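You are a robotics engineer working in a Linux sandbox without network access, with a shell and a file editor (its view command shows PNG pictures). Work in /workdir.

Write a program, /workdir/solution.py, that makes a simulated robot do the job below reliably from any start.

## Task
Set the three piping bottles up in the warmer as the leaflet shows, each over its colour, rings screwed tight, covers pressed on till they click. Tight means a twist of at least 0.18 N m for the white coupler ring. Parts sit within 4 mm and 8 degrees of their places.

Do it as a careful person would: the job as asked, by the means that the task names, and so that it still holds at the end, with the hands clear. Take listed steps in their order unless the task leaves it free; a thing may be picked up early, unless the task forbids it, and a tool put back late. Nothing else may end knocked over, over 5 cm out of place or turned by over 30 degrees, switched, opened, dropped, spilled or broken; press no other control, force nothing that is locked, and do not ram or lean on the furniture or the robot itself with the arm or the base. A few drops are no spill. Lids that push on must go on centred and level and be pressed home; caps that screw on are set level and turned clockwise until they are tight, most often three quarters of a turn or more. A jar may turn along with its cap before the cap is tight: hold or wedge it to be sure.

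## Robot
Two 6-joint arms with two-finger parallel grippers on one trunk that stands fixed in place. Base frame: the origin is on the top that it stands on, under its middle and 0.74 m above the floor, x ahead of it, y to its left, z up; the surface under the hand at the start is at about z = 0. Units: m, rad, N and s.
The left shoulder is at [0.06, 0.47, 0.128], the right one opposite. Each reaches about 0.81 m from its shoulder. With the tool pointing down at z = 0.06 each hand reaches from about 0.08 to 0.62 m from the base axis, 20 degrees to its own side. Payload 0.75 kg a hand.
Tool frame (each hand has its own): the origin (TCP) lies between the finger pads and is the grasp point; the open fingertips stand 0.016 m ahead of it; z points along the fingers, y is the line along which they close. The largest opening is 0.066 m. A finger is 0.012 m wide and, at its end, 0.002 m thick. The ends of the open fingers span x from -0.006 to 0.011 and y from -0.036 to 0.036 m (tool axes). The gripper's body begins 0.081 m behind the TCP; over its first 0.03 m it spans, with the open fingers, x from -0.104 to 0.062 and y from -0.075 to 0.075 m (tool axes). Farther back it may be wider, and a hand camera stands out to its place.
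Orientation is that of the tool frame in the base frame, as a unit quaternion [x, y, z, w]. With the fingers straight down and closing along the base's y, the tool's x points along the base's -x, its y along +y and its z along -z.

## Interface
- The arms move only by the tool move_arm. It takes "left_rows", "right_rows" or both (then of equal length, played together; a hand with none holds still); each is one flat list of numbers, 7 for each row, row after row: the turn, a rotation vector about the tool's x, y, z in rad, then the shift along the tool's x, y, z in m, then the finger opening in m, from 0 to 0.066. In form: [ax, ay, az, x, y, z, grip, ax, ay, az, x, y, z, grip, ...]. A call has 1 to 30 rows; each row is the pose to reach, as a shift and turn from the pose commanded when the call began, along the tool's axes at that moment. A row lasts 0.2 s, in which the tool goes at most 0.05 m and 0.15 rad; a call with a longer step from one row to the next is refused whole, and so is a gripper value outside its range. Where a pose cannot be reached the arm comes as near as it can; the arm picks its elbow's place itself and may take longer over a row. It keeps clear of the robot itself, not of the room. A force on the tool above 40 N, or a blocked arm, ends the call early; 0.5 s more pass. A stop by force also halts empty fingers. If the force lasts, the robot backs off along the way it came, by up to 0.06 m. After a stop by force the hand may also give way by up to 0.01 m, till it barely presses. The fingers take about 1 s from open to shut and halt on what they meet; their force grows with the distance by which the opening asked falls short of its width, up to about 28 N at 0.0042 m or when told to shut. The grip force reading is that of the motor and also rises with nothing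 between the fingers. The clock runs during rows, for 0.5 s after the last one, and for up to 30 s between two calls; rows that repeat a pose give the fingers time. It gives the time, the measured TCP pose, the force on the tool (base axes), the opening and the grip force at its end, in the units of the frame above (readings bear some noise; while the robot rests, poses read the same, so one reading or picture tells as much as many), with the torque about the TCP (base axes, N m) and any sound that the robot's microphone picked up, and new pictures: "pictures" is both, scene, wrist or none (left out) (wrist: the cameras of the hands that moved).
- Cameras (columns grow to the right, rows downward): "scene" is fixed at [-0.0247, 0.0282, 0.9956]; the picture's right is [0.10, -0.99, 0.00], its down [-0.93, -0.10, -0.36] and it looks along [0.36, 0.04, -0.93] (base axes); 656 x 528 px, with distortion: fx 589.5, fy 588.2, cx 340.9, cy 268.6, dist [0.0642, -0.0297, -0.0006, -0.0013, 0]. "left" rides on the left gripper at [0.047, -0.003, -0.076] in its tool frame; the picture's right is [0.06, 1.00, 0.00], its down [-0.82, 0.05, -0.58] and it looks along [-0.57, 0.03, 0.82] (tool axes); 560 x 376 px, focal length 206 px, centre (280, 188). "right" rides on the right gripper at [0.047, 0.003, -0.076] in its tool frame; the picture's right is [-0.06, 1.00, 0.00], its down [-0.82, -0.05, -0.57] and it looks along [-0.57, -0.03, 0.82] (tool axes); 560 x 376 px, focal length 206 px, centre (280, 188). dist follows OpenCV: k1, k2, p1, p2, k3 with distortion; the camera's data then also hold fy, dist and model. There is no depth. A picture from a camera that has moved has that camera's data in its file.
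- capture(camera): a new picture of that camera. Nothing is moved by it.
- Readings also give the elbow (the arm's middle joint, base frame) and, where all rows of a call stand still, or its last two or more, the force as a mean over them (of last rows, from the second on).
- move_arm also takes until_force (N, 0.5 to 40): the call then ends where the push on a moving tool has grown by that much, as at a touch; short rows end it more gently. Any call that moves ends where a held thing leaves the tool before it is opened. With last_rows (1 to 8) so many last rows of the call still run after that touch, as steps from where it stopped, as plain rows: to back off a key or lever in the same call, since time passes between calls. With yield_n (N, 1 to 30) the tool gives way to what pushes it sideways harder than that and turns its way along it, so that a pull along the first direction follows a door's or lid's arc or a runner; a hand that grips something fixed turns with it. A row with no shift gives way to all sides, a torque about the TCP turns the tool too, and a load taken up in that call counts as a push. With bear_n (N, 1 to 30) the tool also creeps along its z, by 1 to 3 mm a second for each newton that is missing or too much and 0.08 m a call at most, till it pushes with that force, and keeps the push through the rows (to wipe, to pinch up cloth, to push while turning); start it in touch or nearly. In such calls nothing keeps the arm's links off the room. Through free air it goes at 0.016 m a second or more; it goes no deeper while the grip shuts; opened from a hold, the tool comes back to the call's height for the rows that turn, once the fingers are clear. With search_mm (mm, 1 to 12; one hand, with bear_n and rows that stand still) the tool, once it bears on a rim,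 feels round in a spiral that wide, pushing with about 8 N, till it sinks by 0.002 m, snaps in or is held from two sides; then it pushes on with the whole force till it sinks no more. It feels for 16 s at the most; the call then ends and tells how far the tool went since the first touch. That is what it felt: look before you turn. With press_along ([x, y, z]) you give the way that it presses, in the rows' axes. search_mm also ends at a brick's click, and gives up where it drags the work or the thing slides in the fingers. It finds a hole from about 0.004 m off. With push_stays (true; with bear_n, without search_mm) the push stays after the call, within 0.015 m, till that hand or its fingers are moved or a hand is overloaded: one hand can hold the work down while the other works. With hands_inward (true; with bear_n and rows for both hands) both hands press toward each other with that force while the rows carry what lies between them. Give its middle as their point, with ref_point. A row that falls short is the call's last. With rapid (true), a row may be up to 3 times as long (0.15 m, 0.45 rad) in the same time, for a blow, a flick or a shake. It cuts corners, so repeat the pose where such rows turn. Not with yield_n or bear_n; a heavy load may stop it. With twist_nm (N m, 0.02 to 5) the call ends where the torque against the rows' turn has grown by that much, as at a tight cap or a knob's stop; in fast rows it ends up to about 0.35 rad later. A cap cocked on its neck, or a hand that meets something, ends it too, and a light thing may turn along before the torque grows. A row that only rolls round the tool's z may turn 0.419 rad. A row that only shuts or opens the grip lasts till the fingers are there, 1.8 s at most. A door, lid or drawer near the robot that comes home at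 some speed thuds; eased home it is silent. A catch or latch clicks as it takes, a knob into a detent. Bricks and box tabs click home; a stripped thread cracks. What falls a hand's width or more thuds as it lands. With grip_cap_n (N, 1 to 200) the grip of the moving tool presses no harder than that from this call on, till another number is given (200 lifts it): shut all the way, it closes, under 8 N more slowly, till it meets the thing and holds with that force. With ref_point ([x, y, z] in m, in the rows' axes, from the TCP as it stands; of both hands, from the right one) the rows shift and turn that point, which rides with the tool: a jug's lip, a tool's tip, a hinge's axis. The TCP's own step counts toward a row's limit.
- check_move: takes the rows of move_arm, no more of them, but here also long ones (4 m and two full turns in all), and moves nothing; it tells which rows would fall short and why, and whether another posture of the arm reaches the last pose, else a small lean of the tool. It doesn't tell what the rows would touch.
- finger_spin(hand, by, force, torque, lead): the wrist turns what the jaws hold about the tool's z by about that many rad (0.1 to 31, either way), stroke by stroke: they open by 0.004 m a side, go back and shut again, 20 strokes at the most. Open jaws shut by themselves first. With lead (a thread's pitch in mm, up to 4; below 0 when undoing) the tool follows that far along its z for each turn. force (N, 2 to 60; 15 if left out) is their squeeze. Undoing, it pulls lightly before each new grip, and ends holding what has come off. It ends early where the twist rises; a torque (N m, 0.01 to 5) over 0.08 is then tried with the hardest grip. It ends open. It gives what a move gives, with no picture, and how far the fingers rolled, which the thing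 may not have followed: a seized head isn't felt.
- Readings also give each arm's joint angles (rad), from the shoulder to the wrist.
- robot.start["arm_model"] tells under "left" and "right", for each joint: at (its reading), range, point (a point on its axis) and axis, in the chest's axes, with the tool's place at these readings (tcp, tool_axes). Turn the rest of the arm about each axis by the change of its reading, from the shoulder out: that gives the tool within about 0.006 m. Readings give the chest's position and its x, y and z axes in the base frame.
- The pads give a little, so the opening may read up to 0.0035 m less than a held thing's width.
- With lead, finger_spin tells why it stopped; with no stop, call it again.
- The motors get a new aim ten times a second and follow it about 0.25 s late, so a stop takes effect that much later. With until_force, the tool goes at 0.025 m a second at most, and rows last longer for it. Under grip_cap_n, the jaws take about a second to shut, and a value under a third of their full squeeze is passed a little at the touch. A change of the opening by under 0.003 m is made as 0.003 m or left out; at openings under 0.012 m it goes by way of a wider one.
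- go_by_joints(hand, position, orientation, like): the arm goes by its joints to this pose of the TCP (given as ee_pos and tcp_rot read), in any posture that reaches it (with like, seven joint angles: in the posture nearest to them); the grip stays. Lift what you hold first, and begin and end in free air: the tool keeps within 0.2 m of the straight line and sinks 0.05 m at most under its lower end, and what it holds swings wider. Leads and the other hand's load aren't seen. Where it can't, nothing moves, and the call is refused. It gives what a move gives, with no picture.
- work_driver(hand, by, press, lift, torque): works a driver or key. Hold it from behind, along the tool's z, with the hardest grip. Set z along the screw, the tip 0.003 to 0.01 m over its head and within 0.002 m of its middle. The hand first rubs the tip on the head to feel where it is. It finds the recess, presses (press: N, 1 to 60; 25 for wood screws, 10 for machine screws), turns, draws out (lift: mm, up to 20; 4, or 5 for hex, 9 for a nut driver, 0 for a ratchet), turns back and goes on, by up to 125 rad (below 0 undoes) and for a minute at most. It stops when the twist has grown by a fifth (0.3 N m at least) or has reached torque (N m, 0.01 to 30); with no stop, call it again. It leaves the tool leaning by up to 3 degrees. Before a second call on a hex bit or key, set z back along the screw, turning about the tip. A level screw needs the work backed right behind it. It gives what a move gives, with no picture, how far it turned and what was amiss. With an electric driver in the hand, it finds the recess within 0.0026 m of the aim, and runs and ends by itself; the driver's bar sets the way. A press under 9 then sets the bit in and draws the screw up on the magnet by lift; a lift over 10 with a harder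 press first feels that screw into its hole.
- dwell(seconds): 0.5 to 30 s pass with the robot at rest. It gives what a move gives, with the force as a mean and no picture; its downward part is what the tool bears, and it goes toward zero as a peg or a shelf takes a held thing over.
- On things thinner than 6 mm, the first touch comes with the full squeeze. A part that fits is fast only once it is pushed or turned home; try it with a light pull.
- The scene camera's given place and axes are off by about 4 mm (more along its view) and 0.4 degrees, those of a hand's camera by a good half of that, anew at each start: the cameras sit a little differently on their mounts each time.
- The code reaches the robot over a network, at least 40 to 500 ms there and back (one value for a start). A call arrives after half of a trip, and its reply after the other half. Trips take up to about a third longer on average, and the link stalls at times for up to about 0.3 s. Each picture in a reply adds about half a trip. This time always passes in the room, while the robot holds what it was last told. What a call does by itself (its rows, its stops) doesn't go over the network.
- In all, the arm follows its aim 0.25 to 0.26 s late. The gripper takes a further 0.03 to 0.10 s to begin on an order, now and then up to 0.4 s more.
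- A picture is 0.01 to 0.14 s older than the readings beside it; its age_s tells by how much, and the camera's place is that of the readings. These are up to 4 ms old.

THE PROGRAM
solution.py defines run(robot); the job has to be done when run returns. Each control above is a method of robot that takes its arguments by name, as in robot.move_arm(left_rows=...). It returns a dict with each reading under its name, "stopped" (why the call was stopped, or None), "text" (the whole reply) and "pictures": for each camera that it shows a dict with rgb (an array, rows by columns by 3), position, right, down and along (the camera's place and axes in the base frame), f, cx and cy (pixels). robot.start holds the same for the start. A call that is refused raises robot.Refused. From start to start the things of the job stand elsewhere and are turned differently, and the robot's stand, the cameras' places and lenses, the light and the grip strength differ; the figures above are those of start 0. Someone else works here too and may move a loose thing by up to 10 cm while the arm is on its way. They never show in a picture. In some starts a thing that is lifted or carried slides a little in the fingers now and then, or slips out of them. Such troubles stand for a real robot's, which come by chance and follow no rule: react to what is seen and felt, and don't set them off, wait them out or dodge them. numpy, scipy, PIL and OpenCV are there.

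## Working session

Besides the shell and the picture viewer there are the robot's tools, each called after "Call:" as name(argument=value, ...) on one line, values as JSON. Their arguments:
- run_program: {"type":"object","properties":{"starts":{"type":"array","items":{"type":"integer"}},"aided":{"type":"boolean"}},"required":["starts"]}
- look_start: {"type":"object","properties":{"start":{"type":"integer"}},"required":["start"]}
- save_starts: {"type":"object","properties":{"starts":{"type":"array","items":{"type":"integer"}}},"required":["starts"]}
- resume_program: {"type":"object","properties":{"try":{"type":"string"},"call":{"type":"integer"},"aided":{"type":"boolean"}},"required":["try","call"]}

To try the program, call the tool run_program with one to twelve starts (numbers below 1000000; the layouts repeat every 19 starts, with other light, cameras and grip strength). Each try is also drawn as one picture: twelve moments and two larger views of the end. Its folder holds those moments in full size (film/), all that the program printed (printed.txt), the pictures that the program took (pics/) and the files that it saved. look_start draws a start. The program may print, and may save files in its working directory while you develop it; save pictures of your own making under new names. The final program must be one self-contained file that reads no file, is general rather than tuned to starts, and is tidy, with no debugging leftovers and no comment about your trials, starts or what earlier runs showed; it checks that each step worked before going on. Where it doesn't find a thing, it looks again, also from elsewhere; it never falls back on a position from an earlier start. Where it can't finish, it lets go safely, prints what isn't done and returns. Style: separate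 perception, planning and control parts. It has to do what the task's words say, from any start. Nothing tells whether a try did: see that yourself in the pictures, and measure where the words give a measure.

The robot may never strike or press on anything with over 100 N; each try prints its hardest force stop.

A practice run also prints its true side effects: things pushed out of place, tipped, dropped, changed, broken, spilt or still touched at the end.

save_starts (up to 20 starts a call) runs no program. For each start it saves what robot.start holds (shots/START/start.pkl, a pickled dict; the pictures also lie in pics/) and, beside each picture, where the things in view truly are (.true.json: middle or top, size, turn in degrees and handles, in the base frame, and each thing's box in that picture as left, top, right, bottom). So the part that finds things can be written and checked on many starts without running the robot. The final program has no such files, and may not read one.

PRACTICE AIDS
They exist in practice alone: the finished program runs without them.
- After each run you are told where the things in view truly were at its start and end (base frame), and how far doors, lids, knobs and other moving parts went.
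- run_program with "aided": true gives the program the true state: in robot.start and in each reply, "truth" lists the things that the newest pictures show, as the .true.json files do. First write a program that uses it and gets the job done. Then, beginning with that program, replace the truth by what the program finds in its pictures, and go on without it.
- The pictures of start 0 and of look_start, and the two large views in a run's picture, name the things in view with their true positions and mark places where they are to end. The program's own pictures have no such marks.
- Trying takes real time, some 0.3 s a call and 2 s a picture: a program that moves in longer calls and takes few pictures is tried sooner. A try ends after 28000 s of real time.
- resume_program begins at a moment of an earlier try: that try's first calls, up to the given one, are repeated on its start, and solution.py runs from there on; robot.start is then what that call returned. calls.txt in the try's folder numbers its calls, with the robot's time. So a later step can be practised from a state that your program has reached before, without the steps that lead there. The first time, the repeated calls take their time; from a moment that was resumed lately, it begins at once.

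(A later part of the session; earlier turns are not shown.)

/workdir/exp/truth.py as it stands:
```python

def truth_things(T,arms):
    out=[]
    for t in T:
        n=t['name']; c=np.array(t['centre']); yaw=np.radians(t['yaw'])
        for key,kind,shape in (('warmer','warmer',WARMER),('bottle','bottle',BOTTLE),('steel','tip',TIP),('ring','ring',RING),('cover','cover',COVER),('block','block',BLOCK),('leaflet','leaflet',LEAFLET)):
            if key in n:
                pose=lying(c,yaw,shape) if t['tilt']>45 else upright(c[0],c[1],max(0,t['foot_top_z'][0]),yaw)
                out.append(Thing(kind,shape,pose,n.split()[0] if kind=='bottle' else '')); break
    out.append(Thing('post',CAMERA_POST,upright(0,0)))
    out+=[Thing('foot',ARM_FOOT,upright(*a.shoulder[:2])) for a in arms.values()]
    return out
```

```bash
cd /workdir; ls; ls src exp runs; wc -l src/*.py exp/*.py; cat mk.sh
```

```text
__pycache__
cal.pkl
dev.py
exp
mk.sh
mont.py
pics
plot.py
runs
shots
solution.py
src
start0
t_b.py
t_cal.py
t_p.py
t_plan.py
t_s.py
t_s2.py
t_s3.py
t_tau.py
t_v.py
t_w.py
viz
wviews.pkl
exp:
base.py
ctl0.py
ctl1.py
dev0.py
e1.py
e2.py
e3.py
e4.py
e5.py
e6.py
e7.py
e8.py
e9.py
kin.py
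sk0.py
truth.py

runs:
002_start1
003_start0
004_start0
005_start0
005_start3
005_start5
005_start9
006_start3
006_start5
007_start5
008_start4
008_start5
009_start4
010_start17
010_start4
011_start4
012_start4

src:
10_geometry.py
20_shapes.py
30_fitting.py
40_calibration.py
50_finding.py
60_planning.py
70_control.py
  156 src/10_geometry.py
  284 src/20_shapes.py
  191 src/30_fitting.py
   83 src/40_calibration.py
   27 src/50_finding.py
  176 src/60_planning.py
  104 src/70_control.py
   38 exp/base.py
   54 exp/ctl0.py
  117 exp/ctl1.py
   18 exp/dev0.py
   44 exp/e1.py
   30 exp/e2.py
   36 exp/e3.py
   29 exp/e4.py
   12 exp/e5.py
   19 exp/e6.py
   25 exp/e7.py
   22 exp/e8.py
   29 exp/e9.py
   28 exp/kin.py
   86 exp/sk0.py
   12 exp/truth.py
 1620 total
#!/bin/bash
cd /workdir; cat src/*.py exp/dev0.py exp/truth.py "$@" > solution.py; python3 -m py_compile solution.py
```

```bash
cd /workdir; cat src/00*.py src/10*.py src/20*.py
```

```text
import functools
import itertools
from dataclasses import dataclass, field

import cv2
import numpy as np
from scipy.spatial.transform import Rotation

# ----------------------------------------------------------------------------
# Geometry
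# ----------------------------------------------------------------------------
X, Y, Z = np.eye(3)
TOOL_DOWN = np.diag([-1.0, 1.0, -1.0])


def unit(v):
    v = np.asarray(v, float)
    return v / np.maximum(np.linalg.norm(v, axis=-1, keepdims=True), 1e-12)


def length(v):
    return float(np.linalg.norm(v))


def wrap(angle, period=2 * np.pi):
    return (angle + period / 2) % period - period / 2


def rotation(vector):
    return cv2.Rodrigues(np.asarray(vector, float))[0]


def rotation_vector(matrix):
    return Rotation.from_matrix(matrix).as_rotvec()


def turn_between(a, b):
    """The least rotation that takes direction a to direction b."""
    axis = np.cross(a, b)
    return rotation(unit(axis) * np.arctan2(length(axis), np.dot(a, b)))


def heading(angle):
    return np.array([np.cos(angle), np.sin(angle), 0.0])


def tool_axes(yaw, pitch=0.0, roll=0.0):
    """Fingers down, the camera facing `yaw`; pitch leans them forward, roll to the left."""
    return rotation(Z * yaw) @ rotation(X * roll) @ rotation(-Y * pitch) @ TOOL_DOWN


@dataclass(frozen=True)
class Pose:
    R: np.ndarray
    p: np.ndarray

    def __matmul__(self, other):
        return Pose(self.R @ other.R, self.R @ other.p + self.p)

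    def __call__(self, points):
        return np.asarray(points, float) @ self.R.T + self.p

    @property
    def inverse(self):
        return Pose(self.R.T, -self.R.T @ self.p)

    @property
    def yaw(self):
        return float(np.arctan2(self.R[1, 0], self.R[0, 0]))

    def shifted(self, offset):
        return Pose(self.R, self.p + offset)

    def turned(self, vector, about=None):
        turn = rotation(vector)
        about = self.p if about is None else about
        return Pose(turn @ self.R, about + turn @ (self.p - about))

    def toward(self, other, share):
        turn = rotation_vector(other.R @ self.R.T)
        return Pose(rotation(turn * share) @ self.R, self.p + (other.p - self.p) * share)

    def gap_to(self, other):
        return length(other.p - self.p), length(rotation_vector(other.R @ self.R.T))


def upright(x, y, z=0.0, yaw=0.0):
    return Pose(rotation(Z * yaw), np.array([x, y, z], float))


def lying(centre, yaw, shape):
    """The pose of a shape on its side, its top end pointing along `yaw`."""
    return Pose(rotation(Z * yaw) @ rotation(Y * np.pi / 2), centre - heading(yaw) * shape.height / 2)


class Arm:
    """Kinematics of one arm. Its angles count about +z and +y of the arm stretched upward."""

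    JOINTS = [0, 1, 3, 4, 5, 6]

    def __init__(self, start, side):
        model = start["arm_model"][side]
        at, points, axes, limits = (np.array(model[key], float)[self.JOINTS]
                                    for key in ("at", "point", "axis", "range"))
        mirror = np.sign(axes[0, 2])
        self.signs = np.array([mirror, 1, 1, mirror, 1, mirror])
        self.limits = np.sort(limits * self.signs[:, None], axis=1)
        self.shoulder = points[1] + start["chest position"]
        upper = points[2] - points[1]
        self.upper = length(upper)
        self.crank = np.arccos(upper[2] / self.upper) * np.sign(
            upper @ heading(at[0] * mirror)) - at[1]
        self.fore = length(points[4] - points[2])
        self.hand = length(model["tcp"] - points[4])

    def angles(self, reading):
        return np.array(reading, float)[self.JOINTS] * self.signs

    def links(self, q):
        """Elbow, wrist and the tool's pose."""
        out, slope = heading(q[0]), q[1] + q[2]
        elbow = self.shoulder + self.upper * (
            out * np.sin(q[1] + self.crank) + Z * np.cos(q[1] + self.crank))
        wrist = elbow + self.fore * (out * np.sin(slope) + Z * np.cos(slope))
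        axes = (rotation(Z * q[0]) @ rotation(Y * slope) @ rotation(Z * q[3])
                @ rotation(Y * q[4]) @ rotation(Z * q[5]))
        return elbow, wrist, Pose(axes, wrist + self.hand * axes[:, 2])

    def pose(self, q):
        return self.links(q)[2]

    def twists(self, q, point):
        """How a point that rides with the tool shifts and turns for each joint, a column each."""
        elbow, wrist, tool = self.links(q)
        across, fore = heading(q[0] + np.pi / 2), unit(wrist - elbow)
        axes = np.array([Z, across, across, fore, rotation(fore * q[3]) @ across, tool.R[:, 2]])
        pivots = np.array([self.shoulder, self.shoulder, elbow, wrist, wrist, wrist])
        return np.hstack([np.cross(axes, point - pivots), axes]).T

    def solve(self, pose, spare=0.004):
        """The angles for a tool pose, elbow up and wrist bent down; None if out of reach."""
        v = pose.p - self.hand * pose.R[:, 2] - self.shoulder
        span = length(v)
        if not 0.17 < span < self.upper + self.fore - spare:
            return None
        swing = np.arctan2(v[1], v[0])
        bend = np.arccos((span ** 2 - self.upper ** 2 - self.fore ** 2)
                         / (2 * self.upper * self.fore))
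        lean = np.arccos(v[2] / span) - np.arctan2(
            self.fore * np.sin(bend), self.upper + self.fore * np.cos(bend))
        rest = rotation(-Y * (lean + bend)) @ rotation(-Z * swing) @ pose.R
        q = np.array([swing, lean - self.crank, bend + self.crank,
                      np.arctan2(rest[1, 2], rest[0, 2]), np.arccos(np.clip(rest[2, 2], -1, 1)),
                      np.arctan2(rest[2, 1], -rest[2, 0])])
        inside = (q > self.limits[:, 0] + 0.03) & (q < self.limits[:, 1] - 0.03)
        return q if inside.all() and q[4] > 0.15 else None


# ----------------------------------------------------------------------------
# Shapes of the things and of the fingers
# ----------------------------------------------------------------------------
# What a colour does across an edge, going outward: lightness, blueness, greenness.
ANY = (0.0, 0.0, 0.0)
OFF_DARK = (1.0, 0.0, 0.0)
OFF_LIGHT = (-1.0, 0.0, 0.0)
OFF_WHITE = (-0.7, -0.7, 0.0)
OFF_STEEL = (0.0, -1.0, 0.0)
OFF_BLACK = (0.85, -0.5, 0.0)


def edge(points, tangents, outward, change):
    """Outline samples, one to a row: point, tangent, outward direction, colour change."""
    points = np.atleast_2d(points)
    return np.hstack([np.broadcast_to(np.asarray(part, float), points.shape)
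                      for part in (points, tangents, outward, change)])


def straight_edge(a, b, outward, change, spacing, trim=0.0):
    a, b = np.asarray(a, float), np.asarray(b, float)
    span = length(b - a)
    count = max(2, int((span - 2 * trim) / spacing))
    shares = (trim + (np.arange(count) + 0.5) / count * (span - 2 * trim)) / span
    return edge(a + shares[:, None] * (b - a), unit(b - a), outward, change)


def box_distance(points, centre, half):
    over = np.abs(points - centre) - half
    return np.linalg.norm(np.maximum(over, 0), axis=-1) + np.minimum(over.max(-1), 0)


def box_corners(centre, half):
    return np.array(list(itertools.product((-1, 1), repeat=3))) * half + centre


def box_outline(eye, centre, half, rounding, change, spacing, creases=False):
    """The silhouette of a box with rounded edges, with the creases of its top if asked."""
    centre, core = np.asarray(centre, float), np.asarray(half) - rounding
    axes, parts = np.eye(3), []
    for along, (i, j) in enumerate(((1, 2), (0, 2), (0, 1))):
        for si, sj in itertools.product((-1, 1), repeat=2):
            corner = centre + si * core[i] * axes[i] + sj * core[j] * axes[j]
            sight = eye - corner
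            facing = int(si * sight[i] > rounding) + int(sj * sight[j] > rounding)
            if facing == 0 or (facing == 2 and not (creases and along != 2)):
                continue
            side = unit(np.cross(axes[along], sight))
            side *= np.sign(side @ (si * axes[i] + sj * axes[j])) or 1
            middle, reach = corner + rounding * side, core[along] * axes[along]
            parts.append(straight_edge(middle - reach, middle + reach, side,
                                       change if facing == 1 else ANY, spacing, spacing / 2))
    return parts


@dataclass(frozen=True)
class Turned:
    """A body of revolution about z, given by (radius, height) pairs from its foot up."""
    profile: tuple
    rims: tuple
    flanks: tuple
    bore: tuple = (0.0, 0.0, 0.0)
    spacing: float = 0.0015

    @property
    def height(self):
        return self.profile[-1][1]

    @property
    def radius(self):
        return max(r for r, _ in self.profile)

    def hull(self):
        ring = np.exp(2j * np.pi * np.arange(16) / 16)
        return np.array([(r * c.real, r * c.imag, z) for r, z in self.profile for c in ring])

    def distance(self, points):
        r, z = np.hypot(points[..., 0], points[..., 1]), points[..., 2]
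        radii, heights = np.array(self.profile).T
        side = r - np.interp(z, heights, radii)
        end = np.maximum(heights[0] - z, z - heights[-1])
        return np.hypot(np.maximum(side, 0), np.maximum(end, 0)) + np.minimum(np.maximum(side, end), 0)

    def hides(self, points):
        radius, low, high = self.bore
        hollow = ((np.hypot(points[..., 0], points[..., 1]) < radius + 2e-4)
                  & (points[..., 2] > low) & (points[..., 2] < high))
        return (self.distance(points) < -2e-4) & ~hollow

    def outline(self, eye):
        parts = []
        for r, z, change in self.rims:
            turn = np.arange(0, 2 * np.pi, 2 * np.pi / max(12, int(2 * np.pi * r / self.spacing)))
            out = np.c_[np.cos(turn), np.sin(turn), 0 * turn]
            parts.append(edge(out * r + Z * z, np.cross(Z, out), out, change))
        for (r0, z0), (r1, z1), change in self.flanks:
            grazing = (r0 + (r1 - r0) / (z1 - z0) * (eye[2] - z0)) / np.hypot(eye[0], eye[1])
            if abs(grazing) < 0.95:
                for sign in (-1, 1):
                    out = heading(np.arctan2(eye[1], eye[0]) + sign * np.arccos(grazing))
                    parts.append(straight_edge(out * r0 + Z * z0, out * r1 + Z * z1, out,
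                                               change, self.spacing))
        return np.vstack(parts)


RING = Turned(profile=((0.0185, 0.0), (0.0185, 0.016)),
              rims=((0.0185, 0.016, OFF_LIGHT), (0.0098, 0.016, OFF_DARK), (0.0185, 0.0, OFF_WHITE)),
              flanks=(((0.0185, 0.0), (0.0185, 0.016), OFF_WHITE),),
              bore=(0.0098, -1.0, 1.0))
TIP = Turned(profile=((0.009, 0.0), (0.009, 0.006), (0.0127, 0.006), (0.0127, 0.0075),
                      (0.0093, 0.0075), (0.0093, 0.018), (0.0067, 0.018), (0.0024, 0.041)),
             rims=((0.0127, 0.0075, OFF_STEEL), (0.0093, 0.018, OFF_STEEL), (0.0024, 0.041, OFF_STEEL)),
             flanks=(((0.0067, 0.018), (0.0024, 0.041), ANY), ((0.0093, 0.0075), (0.0093, 0.018), ANY)),
             spacing=0.001)
COVER = Turned(profile=((0.0098, 0.0), (0.0098, 0.022), (0.0078, 0.026)),
               rims=((0.0098, 0.0, OFF_BLACK), (0.0078, 0.026, OFF_BLACK)),
               flanks=(((0.0098, 0.0), (0.0098, 0.022), OFF_BLACK),
                       ((0.0098, 0.022), (0.0078, 0.026), OFF_BLACK)),
               spacing=0.001)
NECK = Turned(profile=((0.0129, 0.073), (0.0129, 0.092)),
              rims=((0.0129, 0.092, OFF_WHITE), (0.0098, 0.092, OFF_DARK),
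                    (0.0129, 0.073, ANY), (0.0098, 0.073, ANY)),
              flanks=(((0.0129, 0.075), (0.0129, 0.092), ANY),),
              bore=(0.0098, 0.0, 1.0))


class BottleShape:
    """A square bottle with rounded edges and a round neck."""
    centre, half, rounding = np.array([0, 0, 0.0365]), np.array([0.02, 0.02, 0.0365]), 0.005
    height, radius = NECK.height, 0.026
    hull = np.vstack([box_corners(centre, half - 0.002), NECK.hull])

    def distance(self, points):
        body = box_distance(points, self.centre, self.half - self.rounding) - self.rounding
        return np.minimum(body, NECK.distance(points))

    def hides(self, points):
        body = box_distance(points, self.centre, self.half - self.rounding) - self.rounding
        return (body < -3e-4) | NECK.hides(points)

    def outline(self, eye):
        return np.vstack(box_outline(eye, self.centre, self.half, self.rounding, ANY, 0.002)
                         + [NECK.outline(eye)])


class WarmerShape:
    """A box with three square sockets along x; the colour labels are on its -y side."""
    centre, half = np.array([0, 0, 0.023]), np.array([0.12, 0.042, 0.023])
    height, radius = 0.046, 0.127
    pitch, socket, floor = 0.075, 0.021, 0.014
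    hull = box_corners(centre, half)

    def distance(self, points):
        return box_distance(points, self.centre, self.half)

    def hides(self, points):
        across = np.abs(points[..., 0] - self.pitch * np.round(points[..., 0] / self.pitch).clip(-1, 1))
        hollow = (np.maximum(across, np.abs(points[..., 1])) < self.socket + 3e-4) & (
            points[..., 2] > self.floor - 3e-4)
        return (self.distance(points) < -3e-4) & ~hollow

    def outline(self, eye):
        parts = box_outline(eye, self.centre, self.half, 0.0, OFF_BLACK, 0.004, creases=True)
        for slot, out in itertools.product((-1, 0, 1), (X, Y, -X, -Y)):
            middle = X * slot * self.pitch + Z * self.height + out * self.socket
            reach = np.cross(Z, out) * self.socket
            parts.append(straight_edge(middle - reach, middle + reach, out, ANY, 0.003, 0.002))
        return np.vstack(parts)


class BlockShape:
    """The wooden nozzle block, with three holes along x."""
    centre, half = np.array([0, 0, 0.007]), np.array([0.075, 0.022, 0.007])
    height, radius = 0.014, 0.078
    hull = box_corners(centre, half)

    def distance(self, points):
        return box_distance(points, self.centre, self.half)

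    def hides(self, points):
        return self.distance(points) < -3e-4

    def outline(self, eye):
        return np.vstack(box_outline(eye, self.centre, self.half, 0.0, ANY, 0.004))


class LeafletShape:
    """A folded card that stands like a tent; its printed side looks along -y."""
    width, depth, height, radius = 0.42, 0.193, 0.265, 0.235
    hull = np.array([(x * 0.21, y, z) for x in (-1, 1) for y, z in ((-0.0965, 0), (0.0965, 0), (0, 0.265))])

    def distance(self, points):
        slope = unit([self.height, self.depth / 2])
        face = (np.abs(points[..., 1]) - self.depth / 2) * slope[0] + points[..., 2] * slope[1]
        return np.maximum(face, np.maximum(np.abs(points[..., 0]) - self.width / 2, points[..., 2] - self.height))

    def hides(self, points):
        return self.distance(points) < -3e-4


BOTTLE, WARMER, BLOCK, LEAFLET = BottleShape(), WarmerShape(), BlockShape(), LeafletShape()
CAMERA_POST = Turned(profile=((0.055, 0.0), (0.055, 0.03), (0.025, 0.035), (0.025, 0.7)), rims=(), flanks=())
ARM_FOOT = Turned(profile=((0.11, 0.0), (0.11, 0.025), (0.065, 0.03), (0.065, 0.17)), rims=(), flanks=())


class Fingers:
    """The fingers in the tool frame. The corners are those of the +y finger with the jaws shut."""
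    TIP_NEAR, TIP_FAR = (0.0083, 0.0, 0.016), (-0.002, 0.0, 0.016)
    BACK_END, BACK_ROOT = (0.0083, 0.0017, 0.016), (0.0175, 0.0236, -0.033)
    FAR_ROOT = (-0.025, 0.006, -0.051)
    BLADE = (TIP_NEAR, TIP_FAR, BACK_END, BACK_ROOT, FAR_ROOT, (0.0185, 0.0057, -0.0376),
             (-0.0206, 0.007, -0.059), (0.018, 0.007, -0.058))
    KNUCKLE = ((0.027, 0.0058, -0.044), (0.027, 0.027, -0.044), (0.026, 0.027, -0.055),
               (0.018, 0.035, -0.06), (0.018, 0.035, -0.075), (-0.015, 0.007, -0.075),
               (-0.0206, 0.007, -0.059), (0.0185, 0.0057, -0.0376), (0.018, 0.027, -0.038))

    def __init__(self, gap):
        self.gap = gap

    def corners(self, corners, side):
        return (np.array(corners) + Y * self.gap / 2) * (1, side, 1)

    def hulls(self):
        return [self.corners(part, side) for part in (self.BLADE, self.KNUCKLE) for side in (-1, 1)]

    def skin(self):
        """Points all over both fingers."""
        z = np.r_[0.016:-0.02:-0.005, -0.026:-0.08:-0.01]
        stations = (-0.075, -0.05, -0.033, 0.016)
        x_low, x_high, y_low, y_high = (np.interp(z, stations, values) for values in (
            (-0.02, -0.025, -0.019, -0.004), (0.027, 0.027, 0.018, 0.009),
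            (0.007, 0.006, 0.005, 0.0), (0.035, 0.028, 0.024, 0.002)))
        x_middle = (x_low + x_high) / 2
        points = np.vstack([np.c_[x, y, z] for x in (x_low, x_middle, x_high) for y in (y_low, y_high)])
        return np.vstack([self.corners(points, side) for side in (-1, 1)])

    def hides(self, points):
        return np.zeros(points.shape[:-1], bool)

    def outline(self, eye):
        parts = []
        for side in (-1, 1):
            near, far, end, root, far_root = self.corners(
                (self.TIP_NEAR, self.TIP_FAR, self.BACK_END, self.BACK_ROOT, self.FAR_ROOT), side)
            parts += [straight_edge(near, far, -side * Y, OFF_DARK, 0.0006, 0.001),
                      straight_edge(end, end + 0.85 * (root - end), X, OFF_DARK, 0.0015, 0.002),
                      straight_edge(far, far + 0.9 * (far_root - far), -X, OFF_DARK, 0.002, 0.002)]
        return np.vstack(parts)


@functools.cache
def finger_skin(gap):
    return Fingers(gap).skin()


def gripper_body():
    """Points over the gripper's body and the camera brackets, in the tool frame."""
    x, y = np.linspace(-0.104, 0.062, 9), np.linspace(-0.075, 0.075, 8)
    face = np.array(list(itertools.product(x, y)))
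    rim = face[np.isin(face[:, 0], x[[0, -1]]) | np.isin(face[:, 1], y[[0, -1]])]
    return np.vstack([np.c_[layer, np.full(len(layer), z)]
                      for layer, z in ((face, -0.081), (rim, -0.111), (rim * 0.85, -0.145))])


GRIPPER_BODY = gripper_body()


@dataclass(eq=False)
class Thing:
    kind: str
    shape: object
    pose: Pose
    colour: str = ""

    @property
    def centre(self):
        return self.pose(Z * self.shape.height / 2)

    @property
    def name(self):
        return f"{self.colour} {self.kind}".strip()cat: 'src/00*.py': No such file or directory
```

```bash
cd /workdir; cat src/30*.py src/40*.py
```

```text
# ----------------------------------------------------------------------------
# Perception: pictures, and fitting a shape's outline to their edges
# ----------------------------------------------------------------------------
COLOUR_AXES = np.array([[1 / 3, 1 / 3, 1 / 3], [-1, 0, 1], [-0.5, 1, -0.5]])


def tones(rgb):
    """Lightness, blueness and greenness on a log scale; shade changes the first alone."""
    return np.log(np.maximum(rgb, 0) + 10) @ COLOUR_AXES.T


class Picture:
    def __init__(self, data, pose=None):
        self.rgb = np.asarray(data["rgb"], np.float32)
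        self.smooth = cv2.GaussianBlur(self.rgb, (0, 0), 0.6)
        axes = np.array([data["right"], data["down"], data["along"]], float).T
        self.pose = pose or Pose(Rotation.from_matrix(axes).as_matrix(), np.array(data["position"], float))
        self.focal = np.array([data["f"], data.get("fy", data["f"])], float)
        self.middle = np.array([data["cx"], data["cy"]], float) - 0.5
        self.lens = np.array(data.get("dist", np.zeros(5)), float)
        self.hidden = np.zeros(self.rgb.shape[:2], np.uint8)

    def distort(self, xy):
        if not self.lens.any():
            return xy
        k1, k2, p1, p2, k3 = self.lens
        x, y = xy[..., 0], xy[..., 1]
        rr = np.minimum(x * x + y * y, 1.2)
        radial = 1 + rr * (k1 + rr * (k2 + rr * k3))
        return np.stack([x * radial + 2 * p1 * x * y + p2 * (rr + 2 * x * x),
                         y * radial + p1 * (rr + 2 * y * y) + 2 * p2 * x * y], -1)

    def project(self, points):
        local = self.pose.inverse(points)
        return self.distort(local[..., :2] / np.maximum(local[..., 2:], 0.004)) * self.focal + self.middle

    def ray(self, pixels):
        seen = (np.asarray(pixels, float) - self.middle) / self.focal
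        xy = seen
        for _ in range(5):
            xy = xy + seen - self.distort(xy)
        return np.concatenate([xy, np.ones_like(xy[..., :1])], -1) @ self.pose.R.T

    def at_height(self, pixels, z):
        ray = self.ray(pixels)
        return self.pose.p + ray * (z - self.pose.p[2]) / np.minimum(ray[..., 2:], -1e-3)

    def silhouette(self, points, grow=0):
        """The mask of the convex hull of some points."""
        mask = np.zeros_like(self.hidden)
        if (self.pose.inverse(points)[:, 2] > 0.004).any():
            corners = cv2.convexHull((self.project(points).clip(-3000, 3000) * 8).round().astype(np.int32))
            cv2.fillConvexPoly(mask, corners, 1, shift=3)
            if grow:
                cv2.polylines(mask, [corners], True, 1, 2 * grow + 1, shift=3)
        return mask

    def shows(self, pixels, border=3):
        rows, columns = self.hidden.shape
        u, v = pixels[..., 0].round().astype(int), pixels[..., 1].round().astype(int)
        inside = (u >= border) & (u < columns - border) & (v >= border) & (v < rows - border)
        return inside & (self.hidden[v.clip(0, rows - 1), u.clip(0, columns - 1)] == 0)

    def sample(self, pixels, image=None):
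        pixels = np.asarray(pixels, np.float32).reshape(-1, pixels.shape[-2], 2) if pixels.ndim != 3 \
            else pixels.astype(np.float32)
        return cv2.remap(self.smooth if image is None else image, pixels[..., 0], pixels[..., 1],
                         cv2.INTER_LINEAR, borderMode=cv2.BORDER_REPLICATE)


@dataclass
class Outline:
    """The samples of a shape's outline that a picture should show."""
    points: np.ndarray
    pixels: np.ndarray
    normals: np.ndarray
    changes: np.ndarray


def visible_outline(picture, shape, pose, others=()):
    samples = shape.outline(pose.inverse(picture.pose.p))
    points = pose(samples[:, :3])
    pixels = picture.project(points)
    keep = np.zeros(len(points), bool)
    keep[np.unique((pixels / 1.4).round() @ (1, 1e4), return_index=True)[1]] = True
    keep &= picture.shows(pixels) & (picture.pose.inverse(points)[:, 2] > 0.01)
    samples, points, pixels = samples[keep], points[keep], pixels[keep]
    steps = np.r_[0.001, np.arange(0.002, 0.02, 0.002), np.arange(0.02, 0.17, 0.005)]
    sight = points[:, None] + unit(picture.pose.p - points)[:, None] * steps[:, None]
    keep = np.ones(len(points), bool)
    for body, place in [(shape, pose), *others]:
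        keep &= ~body.hides(place.inverse(sight)).any(1)
    samples, points, pixels = samples[keep], points[keep], pixels[keep]
    tangents = unit(picture.project(points + 1e-4 * samples[:, 3:6] @ pose.R.T) - pixels)
    normals = tangents[:, ::-1] * (1, -1)
    outward = picture.project(points + 1e-4 * samples[:, 6:9] @ pose.R.T) - pixels
    normals *= np.where((normals * outward).sum(1) < 0, -1, 1)[:, None]
    return Outline(samples[:, :3], pixels, normals, samples[:, 9:])


def edge_evidence(step, changes):
    """How well colour steps (samples by places by 3) agree with the expected changes: 0 to 1."""
    known = changes.any(1)[:, None]
    size = np.where(known, np.maximum((step * changes[:, None]).sum(-1), 0), np.linalg.norm(step, axis=-1))
    return size ** 2 / (size ** 2 + 0.14 ** 2)


def edges_near(picture, outline, reach):
    """The edges along each sample's normal: their offsets in pixels, and their evidence."""
    offsets = np.arange(-reach - 1.5, reach + 1.6, 0.5)
    line = outline.pixels[:, None] + offsets[:, None] * outline.normals[:, None]
    beside = (outline.normals[:, ::-1] * (1, -1))[:, None]
    colours = sum(picture.sample(line + k * beside) for k in (-1, 0, 1)) / 3
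    slope = np.linalg.norm(colours[:, 2:] - colours[:, :-2], axis=-1)
    before, peak, after = slope[:, 1:-3], slope[:, 2:-2], slope[:, 3:-1]
    crest = (peak > before) & (peak >= after)
    fine = 0.25 * (before - after) / np.minimum(before - 2 * peak + after, -1e-6)
    shade = tones(colours)
    evidence = edge_evidence(shade[:, 6:] - shade[:, :-6], outline.changes)
    return offsets[3:-3] + fine * crest, evidence * crest * picture.shows(line[:, 3:-3], 1)


@dataclass
class Fit:
    pose: Pose
    score: float
    count: int
    information: np.ndarray = None


def fit_shape(picture, shape, guess, slack, reach=6.0, others=(), pivot=None, axes=None, start=None):
    """Moves a shape till its outline lies on the picture's edges.

    slack: how far the guess may be off, as three shifts along and three turns about `axes`,
    the turns taken about `pivot`. The score is the share of the outline that found its edge.
    """
    axes = np.eye(3) if axes is None else axes
    pivot = guess.p if pivot is None else pivot
    slack = np.maximum(np.asarray(slack, float), 1e-6)
    pose, fit = start or guess, Fit(guess, 0.0, 0)
    for band in [reach / 2 ** k for k in range(6) if reach / 2 ** k > 2] + [2.0, 2.0]:
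        outline = visible_outline(picture, shape, pose, others)
        if len(outline.points) < 8:
            return Fit(guess, 0.0, 0)
        offsets, evidence = edges_near(picture, outline, np.ceil(band * 1.3))
        for width in (band / 2, band / 2, band / 3, band / 4):
            points = pose(outline.points)
            pixels = picture.project(points)
            here = ((pixels - outline.pixels) * outline.normals).sum(1)
            weights = evidence * np.exp(-0.5 * ((offsets - here[:, None]) / width) ** 2)
            mass = weights.sum(1)
            miss = (weights * offsets).sum(1) / (mass + 1e-9) - here
            trust = mass / (mass + 0.25) / width ** 2 / 3
            centre = (pose @ guess.inverse)(pivot)
            gradient = np.stack([((picture.project(points + 1e-4 * axis) - pixels) * outline.normals).sum(1)
                                 for axis in np.eye(3)], 1) / 1e-4
            jacobian = np.hstack([gradient @ axes, np.cross(points - centre, gradient) @ axes])
            moved = np.r_[(centre - pivot) @ axes, rotation_vector(pose.R @ guess.R.T) @ axes]
            information = jacobian.T @ (jacobian * trust[:, None])
            step = np.linalg.solve(information + np.diag(slack ** -2),
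                                   jacobian.T @ (trust * miss) - moved / slack ** 2)
            pose = pose.turned(axes @ step[3:], centre).shifted(axes @ step[:3])
        near = np.abs(offsets - here[:, None]) < 1.2
        fit = Fit(pose, float((evidence * near).max(1).mean()), len(points), information)
    return fit


def best_shift(picture, shape, pose, radius, others=()):
    """The picture shift, up to `radius` pixels, that best lays an outline on edges, and its score."""
    outline = visible_outline(picture, shape, pose, others)
    if len(outline.points) < 8:
        return np.zeros(2), 0.0
    chosen = slice(None, None, max(1, len(outline.points) // 90))
    pixels, normals, changes = outline.pixels[chosen], outline.normals[chosen], outline.changes[chosen]
    stride = max(1.5, radius / 14)
    steps = np.arange(-radius, radius + 0.1, stride)
    shifts = np.array(list(itertools.product(steps, steps)))
    shifts = shifts[np.linalg.norm(shifts, axis=1) <= radius]
    image = tones(cv2.GaussianBlur(picture.rgb, (0, 0), stride / 2)).astype(np.float32)
    places = pixels[:, None] + shifts
    across = normals[:, None] * stride
    beside = across[..., ::-1] * (1, -1)
    step = picture.sample(places + across, image) - picture.sample(places - across, image)
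    drift = picture.sample(places + beside, image) - picture.sample(places - beside, image)
    straight = np.clip(1 - np.linalg.norm(drift, axis=-1) / (np.linalg.norm(step, axis=-1) + 1e-6), 0, 1)
    shown = picture.shows(places)
    scores = np.where(shown, edge_evidence(step / 2, changes) * straight, 0.15).mean(0)
    best = np.argmax(scores * (1 - 0.15 * (shifts ** 2).sum(1) / radius ** 2))
    return shifts[best], float(scores[best])


# ----------------------------------------------------------------------------
# Perception: calibrating the arms and their cameras on the fingers and the warmer
# ----------------------------------------------------------------------------
SIDES = ("left", "right")


def read_pose(reply, side):
    return Pose(Rotation.from_quat(reply[side + "_tcp_rot"]).as_matrix(),
                np.array(reply[side + "_ee_pos"], float))


def free_twists(axes, pivot, point):
    """How a point shifts and turns for shifts along, and turns about, three axes through a pivot."""
    return np.block([[axes, np.cross(axes.T, point - pivot).T], [np.zeros((3, 3)), axes]])


class Calibration:
    """A Kalman filter over each arm's joint offsets and camera mount, and the warmer's place."""

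    OFFSET_SPREAD = (0.015, 0.008, 0.008, 0.04, 0.04, 0.02)
    MOUNT_SPREAD = (0.0025, 0.0025, 0.0025, 0.005, 0.005, 0.005)
    JOINT_NOISE = (0.0008, 0.0008, 0.0008, 0.0015, 0.0015, 0.001)
    FIT_NOISE = (0.0004, 0.0004, 0.0004, 0.002, 0.002, 0.002)
    OFFSETS = {"left": slice(0, 6), "right": slice(12, 18)}
    MOUNTS = {"left": slice(6, 12), "right": slice(18, 24)}
    PLACE = slice(24, 27)

    def __init__(self, start):
        self.arms = {side: Arm(start, side) for side in SIDES}
        self.given = {side: read_pose(start, side).inverse @ Picture(start["pictures"][side]).pose
                      for side in SIDES}
        self.state = np.zeros(27)
        self.spread = np.diag(np.r_[(self.OFFSET_SPREAD + self.MOUNT_SPREAD) * 2, 1, 1, 1] ** 2)

    def offsets(self, side):
        return self.state[self.OFFSETS[side]]

    def mount(self, side):
        """The camera's pose in the tool frame."""
        change = self.state[self.MOUNTS[side]]
        return self.given[side].turned(change[3:]).shifted(change[:3])

    @property
    def warmer(self):
        x, y, yaw = self.state[self.PLACE]
        return upright(x, y, 0, yaw)

    def place_warmer(self, pose, slack):
        self.state[self.PLACE] = *pose.p[:2], pose.yaw
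        self.spread[self.PLACE, :] = self.spread[:, self.PLACE] = 0
        self.spread[self.PLACE, self.PLACE] = np.diag(np.array([slack, slack, 4 * slack]) ** 2)

    def weigh(self, fit, expected, jacobian, noise):
        """Takes in a fit, unless it is at odds with what is known. Tells whether it was taken."""
        miss = np.r_[fit.pose.p - expected.p, rotation_vector(fit.pose.R @ expected.R.T)]
        doubt = noise + jacobian @ self.spread @ jacobian.T
        weight = np.linalg.solve(np.eye(6) + fit.information @ doubt, fit.information)
        self.last = miss, miss @ weight @ miss
        if miss @ weight @ miss > 30:
            return False
        gain = self.spread @ jacobian.T @ weight
        self.state = self.state + gain @ miss
        self.spread = self.spread - gain @ jacobian @ self.spread
        self.spread = (self.spread + self.spread.T) / 2
        return True

    def see_fingers(self, side, q, fit):
        tool = self.arms[side].pose(q)
        jacobian = np.zeros((6, 27))
        jacobian[:, self.MOUNTS[side]] = -free_twists(tool.R, tool(self.mount(side).p), tool.p)
        return self.weigh(fit, tool, jacobian, np.diag(np.array(self.FIT_NOISE) ** 2))

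    def see_warmer(self, side, q, fit):
        tool, warmer = self.arms[side].pose(q), self.warmer
        joints = self.arms[side].twists(q, warmer.p)
        jacobian = np.zeros((6, 27))
        jacobian[:, self.OFFSETS[side]] = -joints
        jacobian[:, self.MOUNTS[side]] = -free_twists(tool.R, tool(self.mount(side).p), warmer.p)
        jacobian[[0, 1, 5], self.PLACE] = np.eye(3)
        noise = (joints * np.array(self.JOINT_NOISE) ** 2) @ joints.T
        return self.weigh(fit, warmer, jacobian, noise + np.diag(np.array(self.FIT_NOISE) ** 2))
```

```bash
cd /workdir; cat src/50*.py src/60*.py src/70*.py
```

```text
# ----------------------------------------------------------------------------
# Perception: measuring a thing that is about where it is expected
# ----------------------------------------------------------------------------
def occluders(picture, thing, things):
    """The shapes that may stand between the camera and a thing."""
    sight = np.linspace(thing.centre, picture.pose.p, 40)
    return [(other.shape, other.pose) for other in things if other is not thing
            and other.shape.distance(other.pose.inverse(sight)).min() < thing.shape.radius + 0.02]


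def measure(picture, thing, things, search, lift=0.0015, tilt=0.008, spin=0.1):
    """Fits a thing that may lie `search` metres from its pose, on the same level."""
    others, centre = occluders(picture, thing, things), thing.centre
    pixel = picture.project(centre)
    scale = picture.focal[0] / length(centre - picture.pose.p)
    shift = best_shift(picture, thing.shape, thing.pose, max(3.0, search * scale), others)[0]
    start = thing.pose.shifted(picture.at_height(pixel + shift, centre[2]) - centre)
    return fit_shape(picture, thing.shape, start, (0.004, 0.004, lift, tilt, tilt, spin),
                     reach=min(8.0, 3.0 + 0.0015 * scale), others=others, pivot=start(Z * thing.shape.height / 2))


def measure_held(picture, shape, tool, hold, slide=0.002, swing=0.04):
    """Fits a part between the fingers, where it can slide along the pads and swing between them."""
    return fit_shape(picture, shape, tool @ hold, (slide, 0.0004, slide, 0.01, swing, 0.01),
                     reach=3 + slide * 2500, pivot=tool(PAD), axes=tool.R)


# ----------------------------------------------------------------------------
# Planning: clearance, grasps and routes
# ----------------------------------------------------------------------------
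@dataclass(frozen=True)
class Grip:
    """How a kind of part is held: where along its axis, how wide it is there, how far to open."""
    height: float
    width: float
    opening: float


GRIPS = {"bottle": Grip(0.058, 0.040, 0.064), "tip": Grip(0.016, 0.018, 0.040),
         "ring": Grip(0.009, 0.037, 0.056), "cover": Grip(0.015, 0.020, 0.040)}
PAD = np.array([0.001, 0.0, 0.010])
LEANS = np.radians([0, 12, -12, 24, -24, 35, -35, 45, -45, 55, -55, 65, -65, 78, -78, 90, -90,
                    102, -102, 115, -115, 135, -135])
STAND_OFF = 0.055
TIGHT, ROOMY = 0.010, 0.030


def hold_for(kind, lean):
    """A part's pose in the tool frame, when the fingers lean that much from its axis."""
    axes = tool_axes(0, lean).T
    return Pose(axes, PAD - axes[:, 2] * GRIPS[kind].height)


def spun(kind, pose):
    """The poses that a part's symmetry makes alike and that keep the jaws level."""
    count = 2 if abs(pose.R[2, 2]) < 0.7 else 4 if kind == "bottle" else 24
    return [Pose(pose.R @ rotation(Z * 2 * np.pi * k / count), pose.p) for k in range(count)]


def distance_to(points, things):
    """Each point's distance from the nearest of some things; exact only where it is small."""
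    least = np.full(points.shape[:-1], 0.1)
    low, high = points.reshape(-1, 3).min(0), points.reshape(-1, 3).max(0)
    for thing in things:
        hull = thing.pose(thing.shape.hull)
        if (hull.min(0) < high + 0.06).all() and (hull.max(0) > low - 0.06).all():
            least = np.minimum(least, thing.shape.distance(thing.pose.inverse(points)))
    return least


def room(arm, q, gap, things, load=None):
    """The clearance of an arm; `load` gives the points of what it holds, in the tool frame."""
    elbow, wrist, tool = arm.links(q)
    fingers = tool(finger_skin(round(gap, 3)))
    if load is not None:
        fingers = np.vstack([fingers, tool(load)])
    body = tool(GRIPPER_BODY)
    forearm = np.vstack([np.linspace(wrist, tool(-Z * 0.14), 3), np.linspace(wrist, elbow, 8)[1:5]])
    distances = distance_to(np.vstack([fingers, body, forearm]), things)
    return min(distances[:len(fingers)].min() + 0.006, distances[len(fingers):-len(forearm)].min(),
               distances[-len(forearm):].min() - 0.04, body[:, 2].min() + 0.002)


@dataclass
class Stance:
    """A tool pose to work at, with the arm's angles there and at the stand-off above it."""
    tool: Pose
    q: np.ndarray
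    above: np.ndarray
    cost: float


def strain(arm, q):
    """A cost for postures near the end of the reach, of a joint's range, or of a straight wrist."""
    span = length(arm.links(q)[1] - arm.shoulder)
    return (max(0, span - 0.575) / 0.025 + max(0, 0.26 - span) / 0.05 + 0.04 * q[5] ** 2
            + 3 * max(0, abs(q[5]) - 2.5) + 0.15 * q[3] ** 2 + 3 * max(0, 0.55 - q[4]) + 4 * max(0, q[4] - 1.95))


def best_stance(arm, tools, gap, things, liking=None):
    """The least awkward of some tool poses that the arm reaches with room to spare."""
    options = []
    for tool in tools:
        q, above = arm.solve(tool), arm.solve(tool.shifted(Z * STAND_OFF))
        if q is not None and above is not None and np.abs(above - q).max() < 0.7:
            cost = strain(arm, above) + 0.8 * np.arccos(np.clip(-tool.R[2, 2], -1, 1)) ** 2
            options.append(Stance(tool, q, above, cost + (liking(q) if liking else 0)))
    best = None
    for option in sorted(options, key=lambda stance: stance.cost):
        if best and best.cost <= option.cost:
            break
        clear = min(room(arm, q, gap, things) for q in (option.q, (option.q + option.above) / 2, option.above))
        option.cost += 2.5 * max(0, 1 - (clear - TIGHT) / (ROOMY - TIGHT)) ** 2
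        if clear > TIGHT and (best is None or option.cost < best.cost):
            best = option
    return best


def stance_for(arm, kind, pose, hold, gap, things, liking=None):
    tools = [place @ hold.inverse for place in spun(kind, pose)]
    return best_stance(arm, [tool for tool in tools if tool.R[2, 2] < -0.35], gap, things, liking)


@dataclass
class Transfer:
    """One arm's plan to take a part and to set it down in another pose."""
    side: str
    hold: Pose
    take: Stance
    give: Stance
    goal: Pose

    @property
    def cost(self):
        return self.take.cost + self.give.cost


def plan_transfer(arms, part, goal, things, beneath=(), liking=None):
    """The best way for one of `arms` to bring a part to a pose, on top of the things `beneath`."""
    grip, plans = GRIPS[part.kind], []
    around = [thing for thing in things if thing is not part]
    beside = [thing for thing in around if thing not in beneath]
    for (side, arm), lean in itertools.product(arms.items(), LEANS):
        hold = hold_for(part.kind, lean)
        take = stance_for(arm, part.kind, part.pose, hold, grip.opening, around)
        give = take and stance_for(arm, part.kind, goal, hold, grip.width + 0.014, beside, liking)
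        if give:
            plans.append(Transfer(side, hold, take, give, goal))
    return min(plans, key=lambda plan: plan.cost, default=None)


def raised(arm, q, height, radius=1.0):
    """The posture with the tool at least that high, drawn toward the shoulder as far as needed."""
    tool = arm.pose(q)
    out = heading(q[0])
    reach = (tool.p - arm.shoulder) @ out
    for pull in np.arange(max(0, reach - radius), 0.4, 0.02):
        lifted = arm.solve(tool.shifted(Z * max(0, height - tool.p[2]) - out * pull), spare=0.01)
        if lifted is not None and np.abs(lifted - q)[3:].max() < 1.2:
            return lifted
    return q - [0, max(0, height - tool.p[2]) / max(reach, 0.25), 0, 0, 0, 0]


def sweep(arm, start, end):
    """About how far the tool, or a corner of it, goes between two postures."""
    poses = [arm.pose(q) for q in np.linspace(start, end, 5)]
    return np.sum([a.gap_to(b) for a, b in zip(poses, poses[1:])], axis=0)


def plan_route(arm, start, end, gap, things, load=None):
    """Postures that lead from one to another, as low and short as the clearance allows."""
    ends = [(arm.pose(q).p, room(arm, q, gap, things, load)) for q in (start, end)]
    routes = [[start, end]]
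    for height in (0.14, 0.18, 0.22, 0.26, 0.31):
        first, last = raised(arm, start, height), raised(arm, end, height)
        routes.append([start, first, last, end])
        if height > 0.2:
            routes.append([start, first, raised(arm, first, height, 0.33), raised(arm, last, height, 0.33), last, end])
    best, best_spare = None, -np.inf
    for route in routes:
        spare = np.inf
        for a, b in zip(route, route[1:]):
            shift, turn = sweep(arm, a, b)
            for q in np.linspace(a, b, 2 + int(shift / 0.02 + turn / 0.2))[1:]:
                tool = arm.pose(q)
                wanted = min(ROOMY, *(clear - 0.004 + 0.12 * length(tool.p - p) for p, clear in ends))
                lowest = tool(load if load is not None else [Z * 0.016])[:, 2].min()
                spare = min(spare, min(room(arm, q, gap, things, load), lowest + 0.006) - wanted)
                if spare < best_spare:
                    break
        if spare > best_spare:
            best, best_spare = route, spare
        if spare >= 0:
            break
    return best[1:] if best_spare > -0.015 else None


def parked(arm):
    """A posture to the arm's own side, out of the scene camera's view of the work."""
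    swing = 1.2 * np.sign(arm.shoulder[1])
    return arm.solve(Pose(tool_axes(swing), arm.shoulder * (1, 1, 0) + heading(swing) * 0.28 + Z * 0.28))


# ----------------------------------------------------------------------------
# Control: one hand
# ----------------------------------------------------------------------------
class Setback(Exception):
    """A step did not work out; it may be tried again."""


class Hand:
    """Moves an arm along paths of joint angles, making up for its offsets and its friction."""

    FRICTION_LAG = np.array([0.004, 0.012, 0.008, 0.0035, 0.004, 0.004])
    WIDE_OPEN = 0.066

    def __init__(self, robot, side, calibration):
        self.robot, self.side, self.calibration = robot, side, calibration
        self.arm = calibration.arms[side]
        self.opening = self.WIDE_OPEN
        self.read(robot.start)
        self.command = self.reading

    def read(self, reply):
        self.reply = reply
        self.reading = self.arm.angles(reply[self.side + "_joint angles"])
        self.gap = reply[self.side + "_finger_gap"]
        self.shot = reply["pictures"].get(self.side)

    @property
    def q(self):
        return self.reading + self.calibration.offsets(self.side)

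    @property
    def pose(self):
        return self.arm.pose(self.q)

    def picture(self, mask_fingers=True):
        if self.shot is None:
            self.shot = self.robot.capture(camera=self.side)["pictures"][self.side]
        tool = self.pose
        picture = Picture(self.shot, tool @ self.calibration.mount(self.side))
        for hull in Fingers(self.gap).hulls() if mask_fingers else ():
            picture.hidden |= picture.silhouette(tool(hull), grow=3)
        return picture

    def send(self, commands, look=False, **options):
        """Plays joint commands as rows, in as many calls as they need."""
        for first in range(0, len(commands), 30):
            chunk = commands[first:first + 30]
            origin = self.arm.pose(self.command).inverse
            rows = []
            for command in chunk:
                row = origin @ self.arm.pose(command)
                rows += [float(value) for value in (*rotation_vector(row.R), *row.p, self.opening)]
            if look and first + 30 >= len(commands):
                options["pictures"] = "wrist"
            self.previous = self.command, self.reading, chunk  #dev
            self.read(self.robot.move_arm(**{self.side + "_rows": rows}, **options))
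            self.command = self.reading if self.reply["stopped"] else chunk[-1]
            trace_call(self, options)  #dev
            if self.reply["stopped"]:
                break

    def follow(self, path, touching=False, **options):
        lag, before, commands = self.command - self.reading, self.q, []
        for q in path:
            lag = np.where(np.abs(q - before) > 0.0008, np.sign(q - before) * self.FRICTION_LAG, lag)
            commands.append(q - self.calibration.offsets(self.side) + lag)
            before = q
        self.send(commands, **options)
        if not touching:
            self.command = self.reading + np.clip(self.command - self.reading, -self.FRICTION_LAG, self.FRICTION_LAG)

    def travel(self, route, pace=1.0, look=False):
        """Goes through some postures, easing from each to the next."""
        path, start = [], self.q
        for end in route:
            shift, turn = sweep(self.arm, start, end)
            if shift > 0.003 or turn > 0.02:
                count = int(np.ceil(max(shift / 0.055, turn / 0.24) / pace)) + 1
                shares = np.arange(1, count + 1) / count
                path += [start + (end - start) * share for share in shares ** 2 * (3 - 2 * shares)]
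                start = end
        self.follow(path + [route[-1]], rapid=True, look=look)
        if self.reply["stopped"]:
            raise Setback(f"the {self.side} arm was stopped: {self.reply['stopped']}")

    def line_to(self, pose, step):
        start = self.pose
        shift, turn = start.gap_to(pose)
        count = max(1, int(np.ceil(max(shift / step, turn / 0.08))))
        path = [self.arm.solve(start.toward(pose, (k + 1) / count), spare=0.001) for k in range(count)]
        if any(q is None for q in path) or np.abs(np.diff([self.q, *path], axis=0)).max() > 0.8:
            raise Setback(f"the {self.side} arm cannot reach there")
        return path

    def glide(self, pose, step=0.015, **options):
        """Goes straight to a pose, by `step` a row."""
        path = self.line_to(pose, step)
        self.follow(path + path[-1:], **options)

    def grip(self, opening, force=200, look=False):
        self.opening = opening
        self.send([self.command], look=look, grip_cap_n=force)
```

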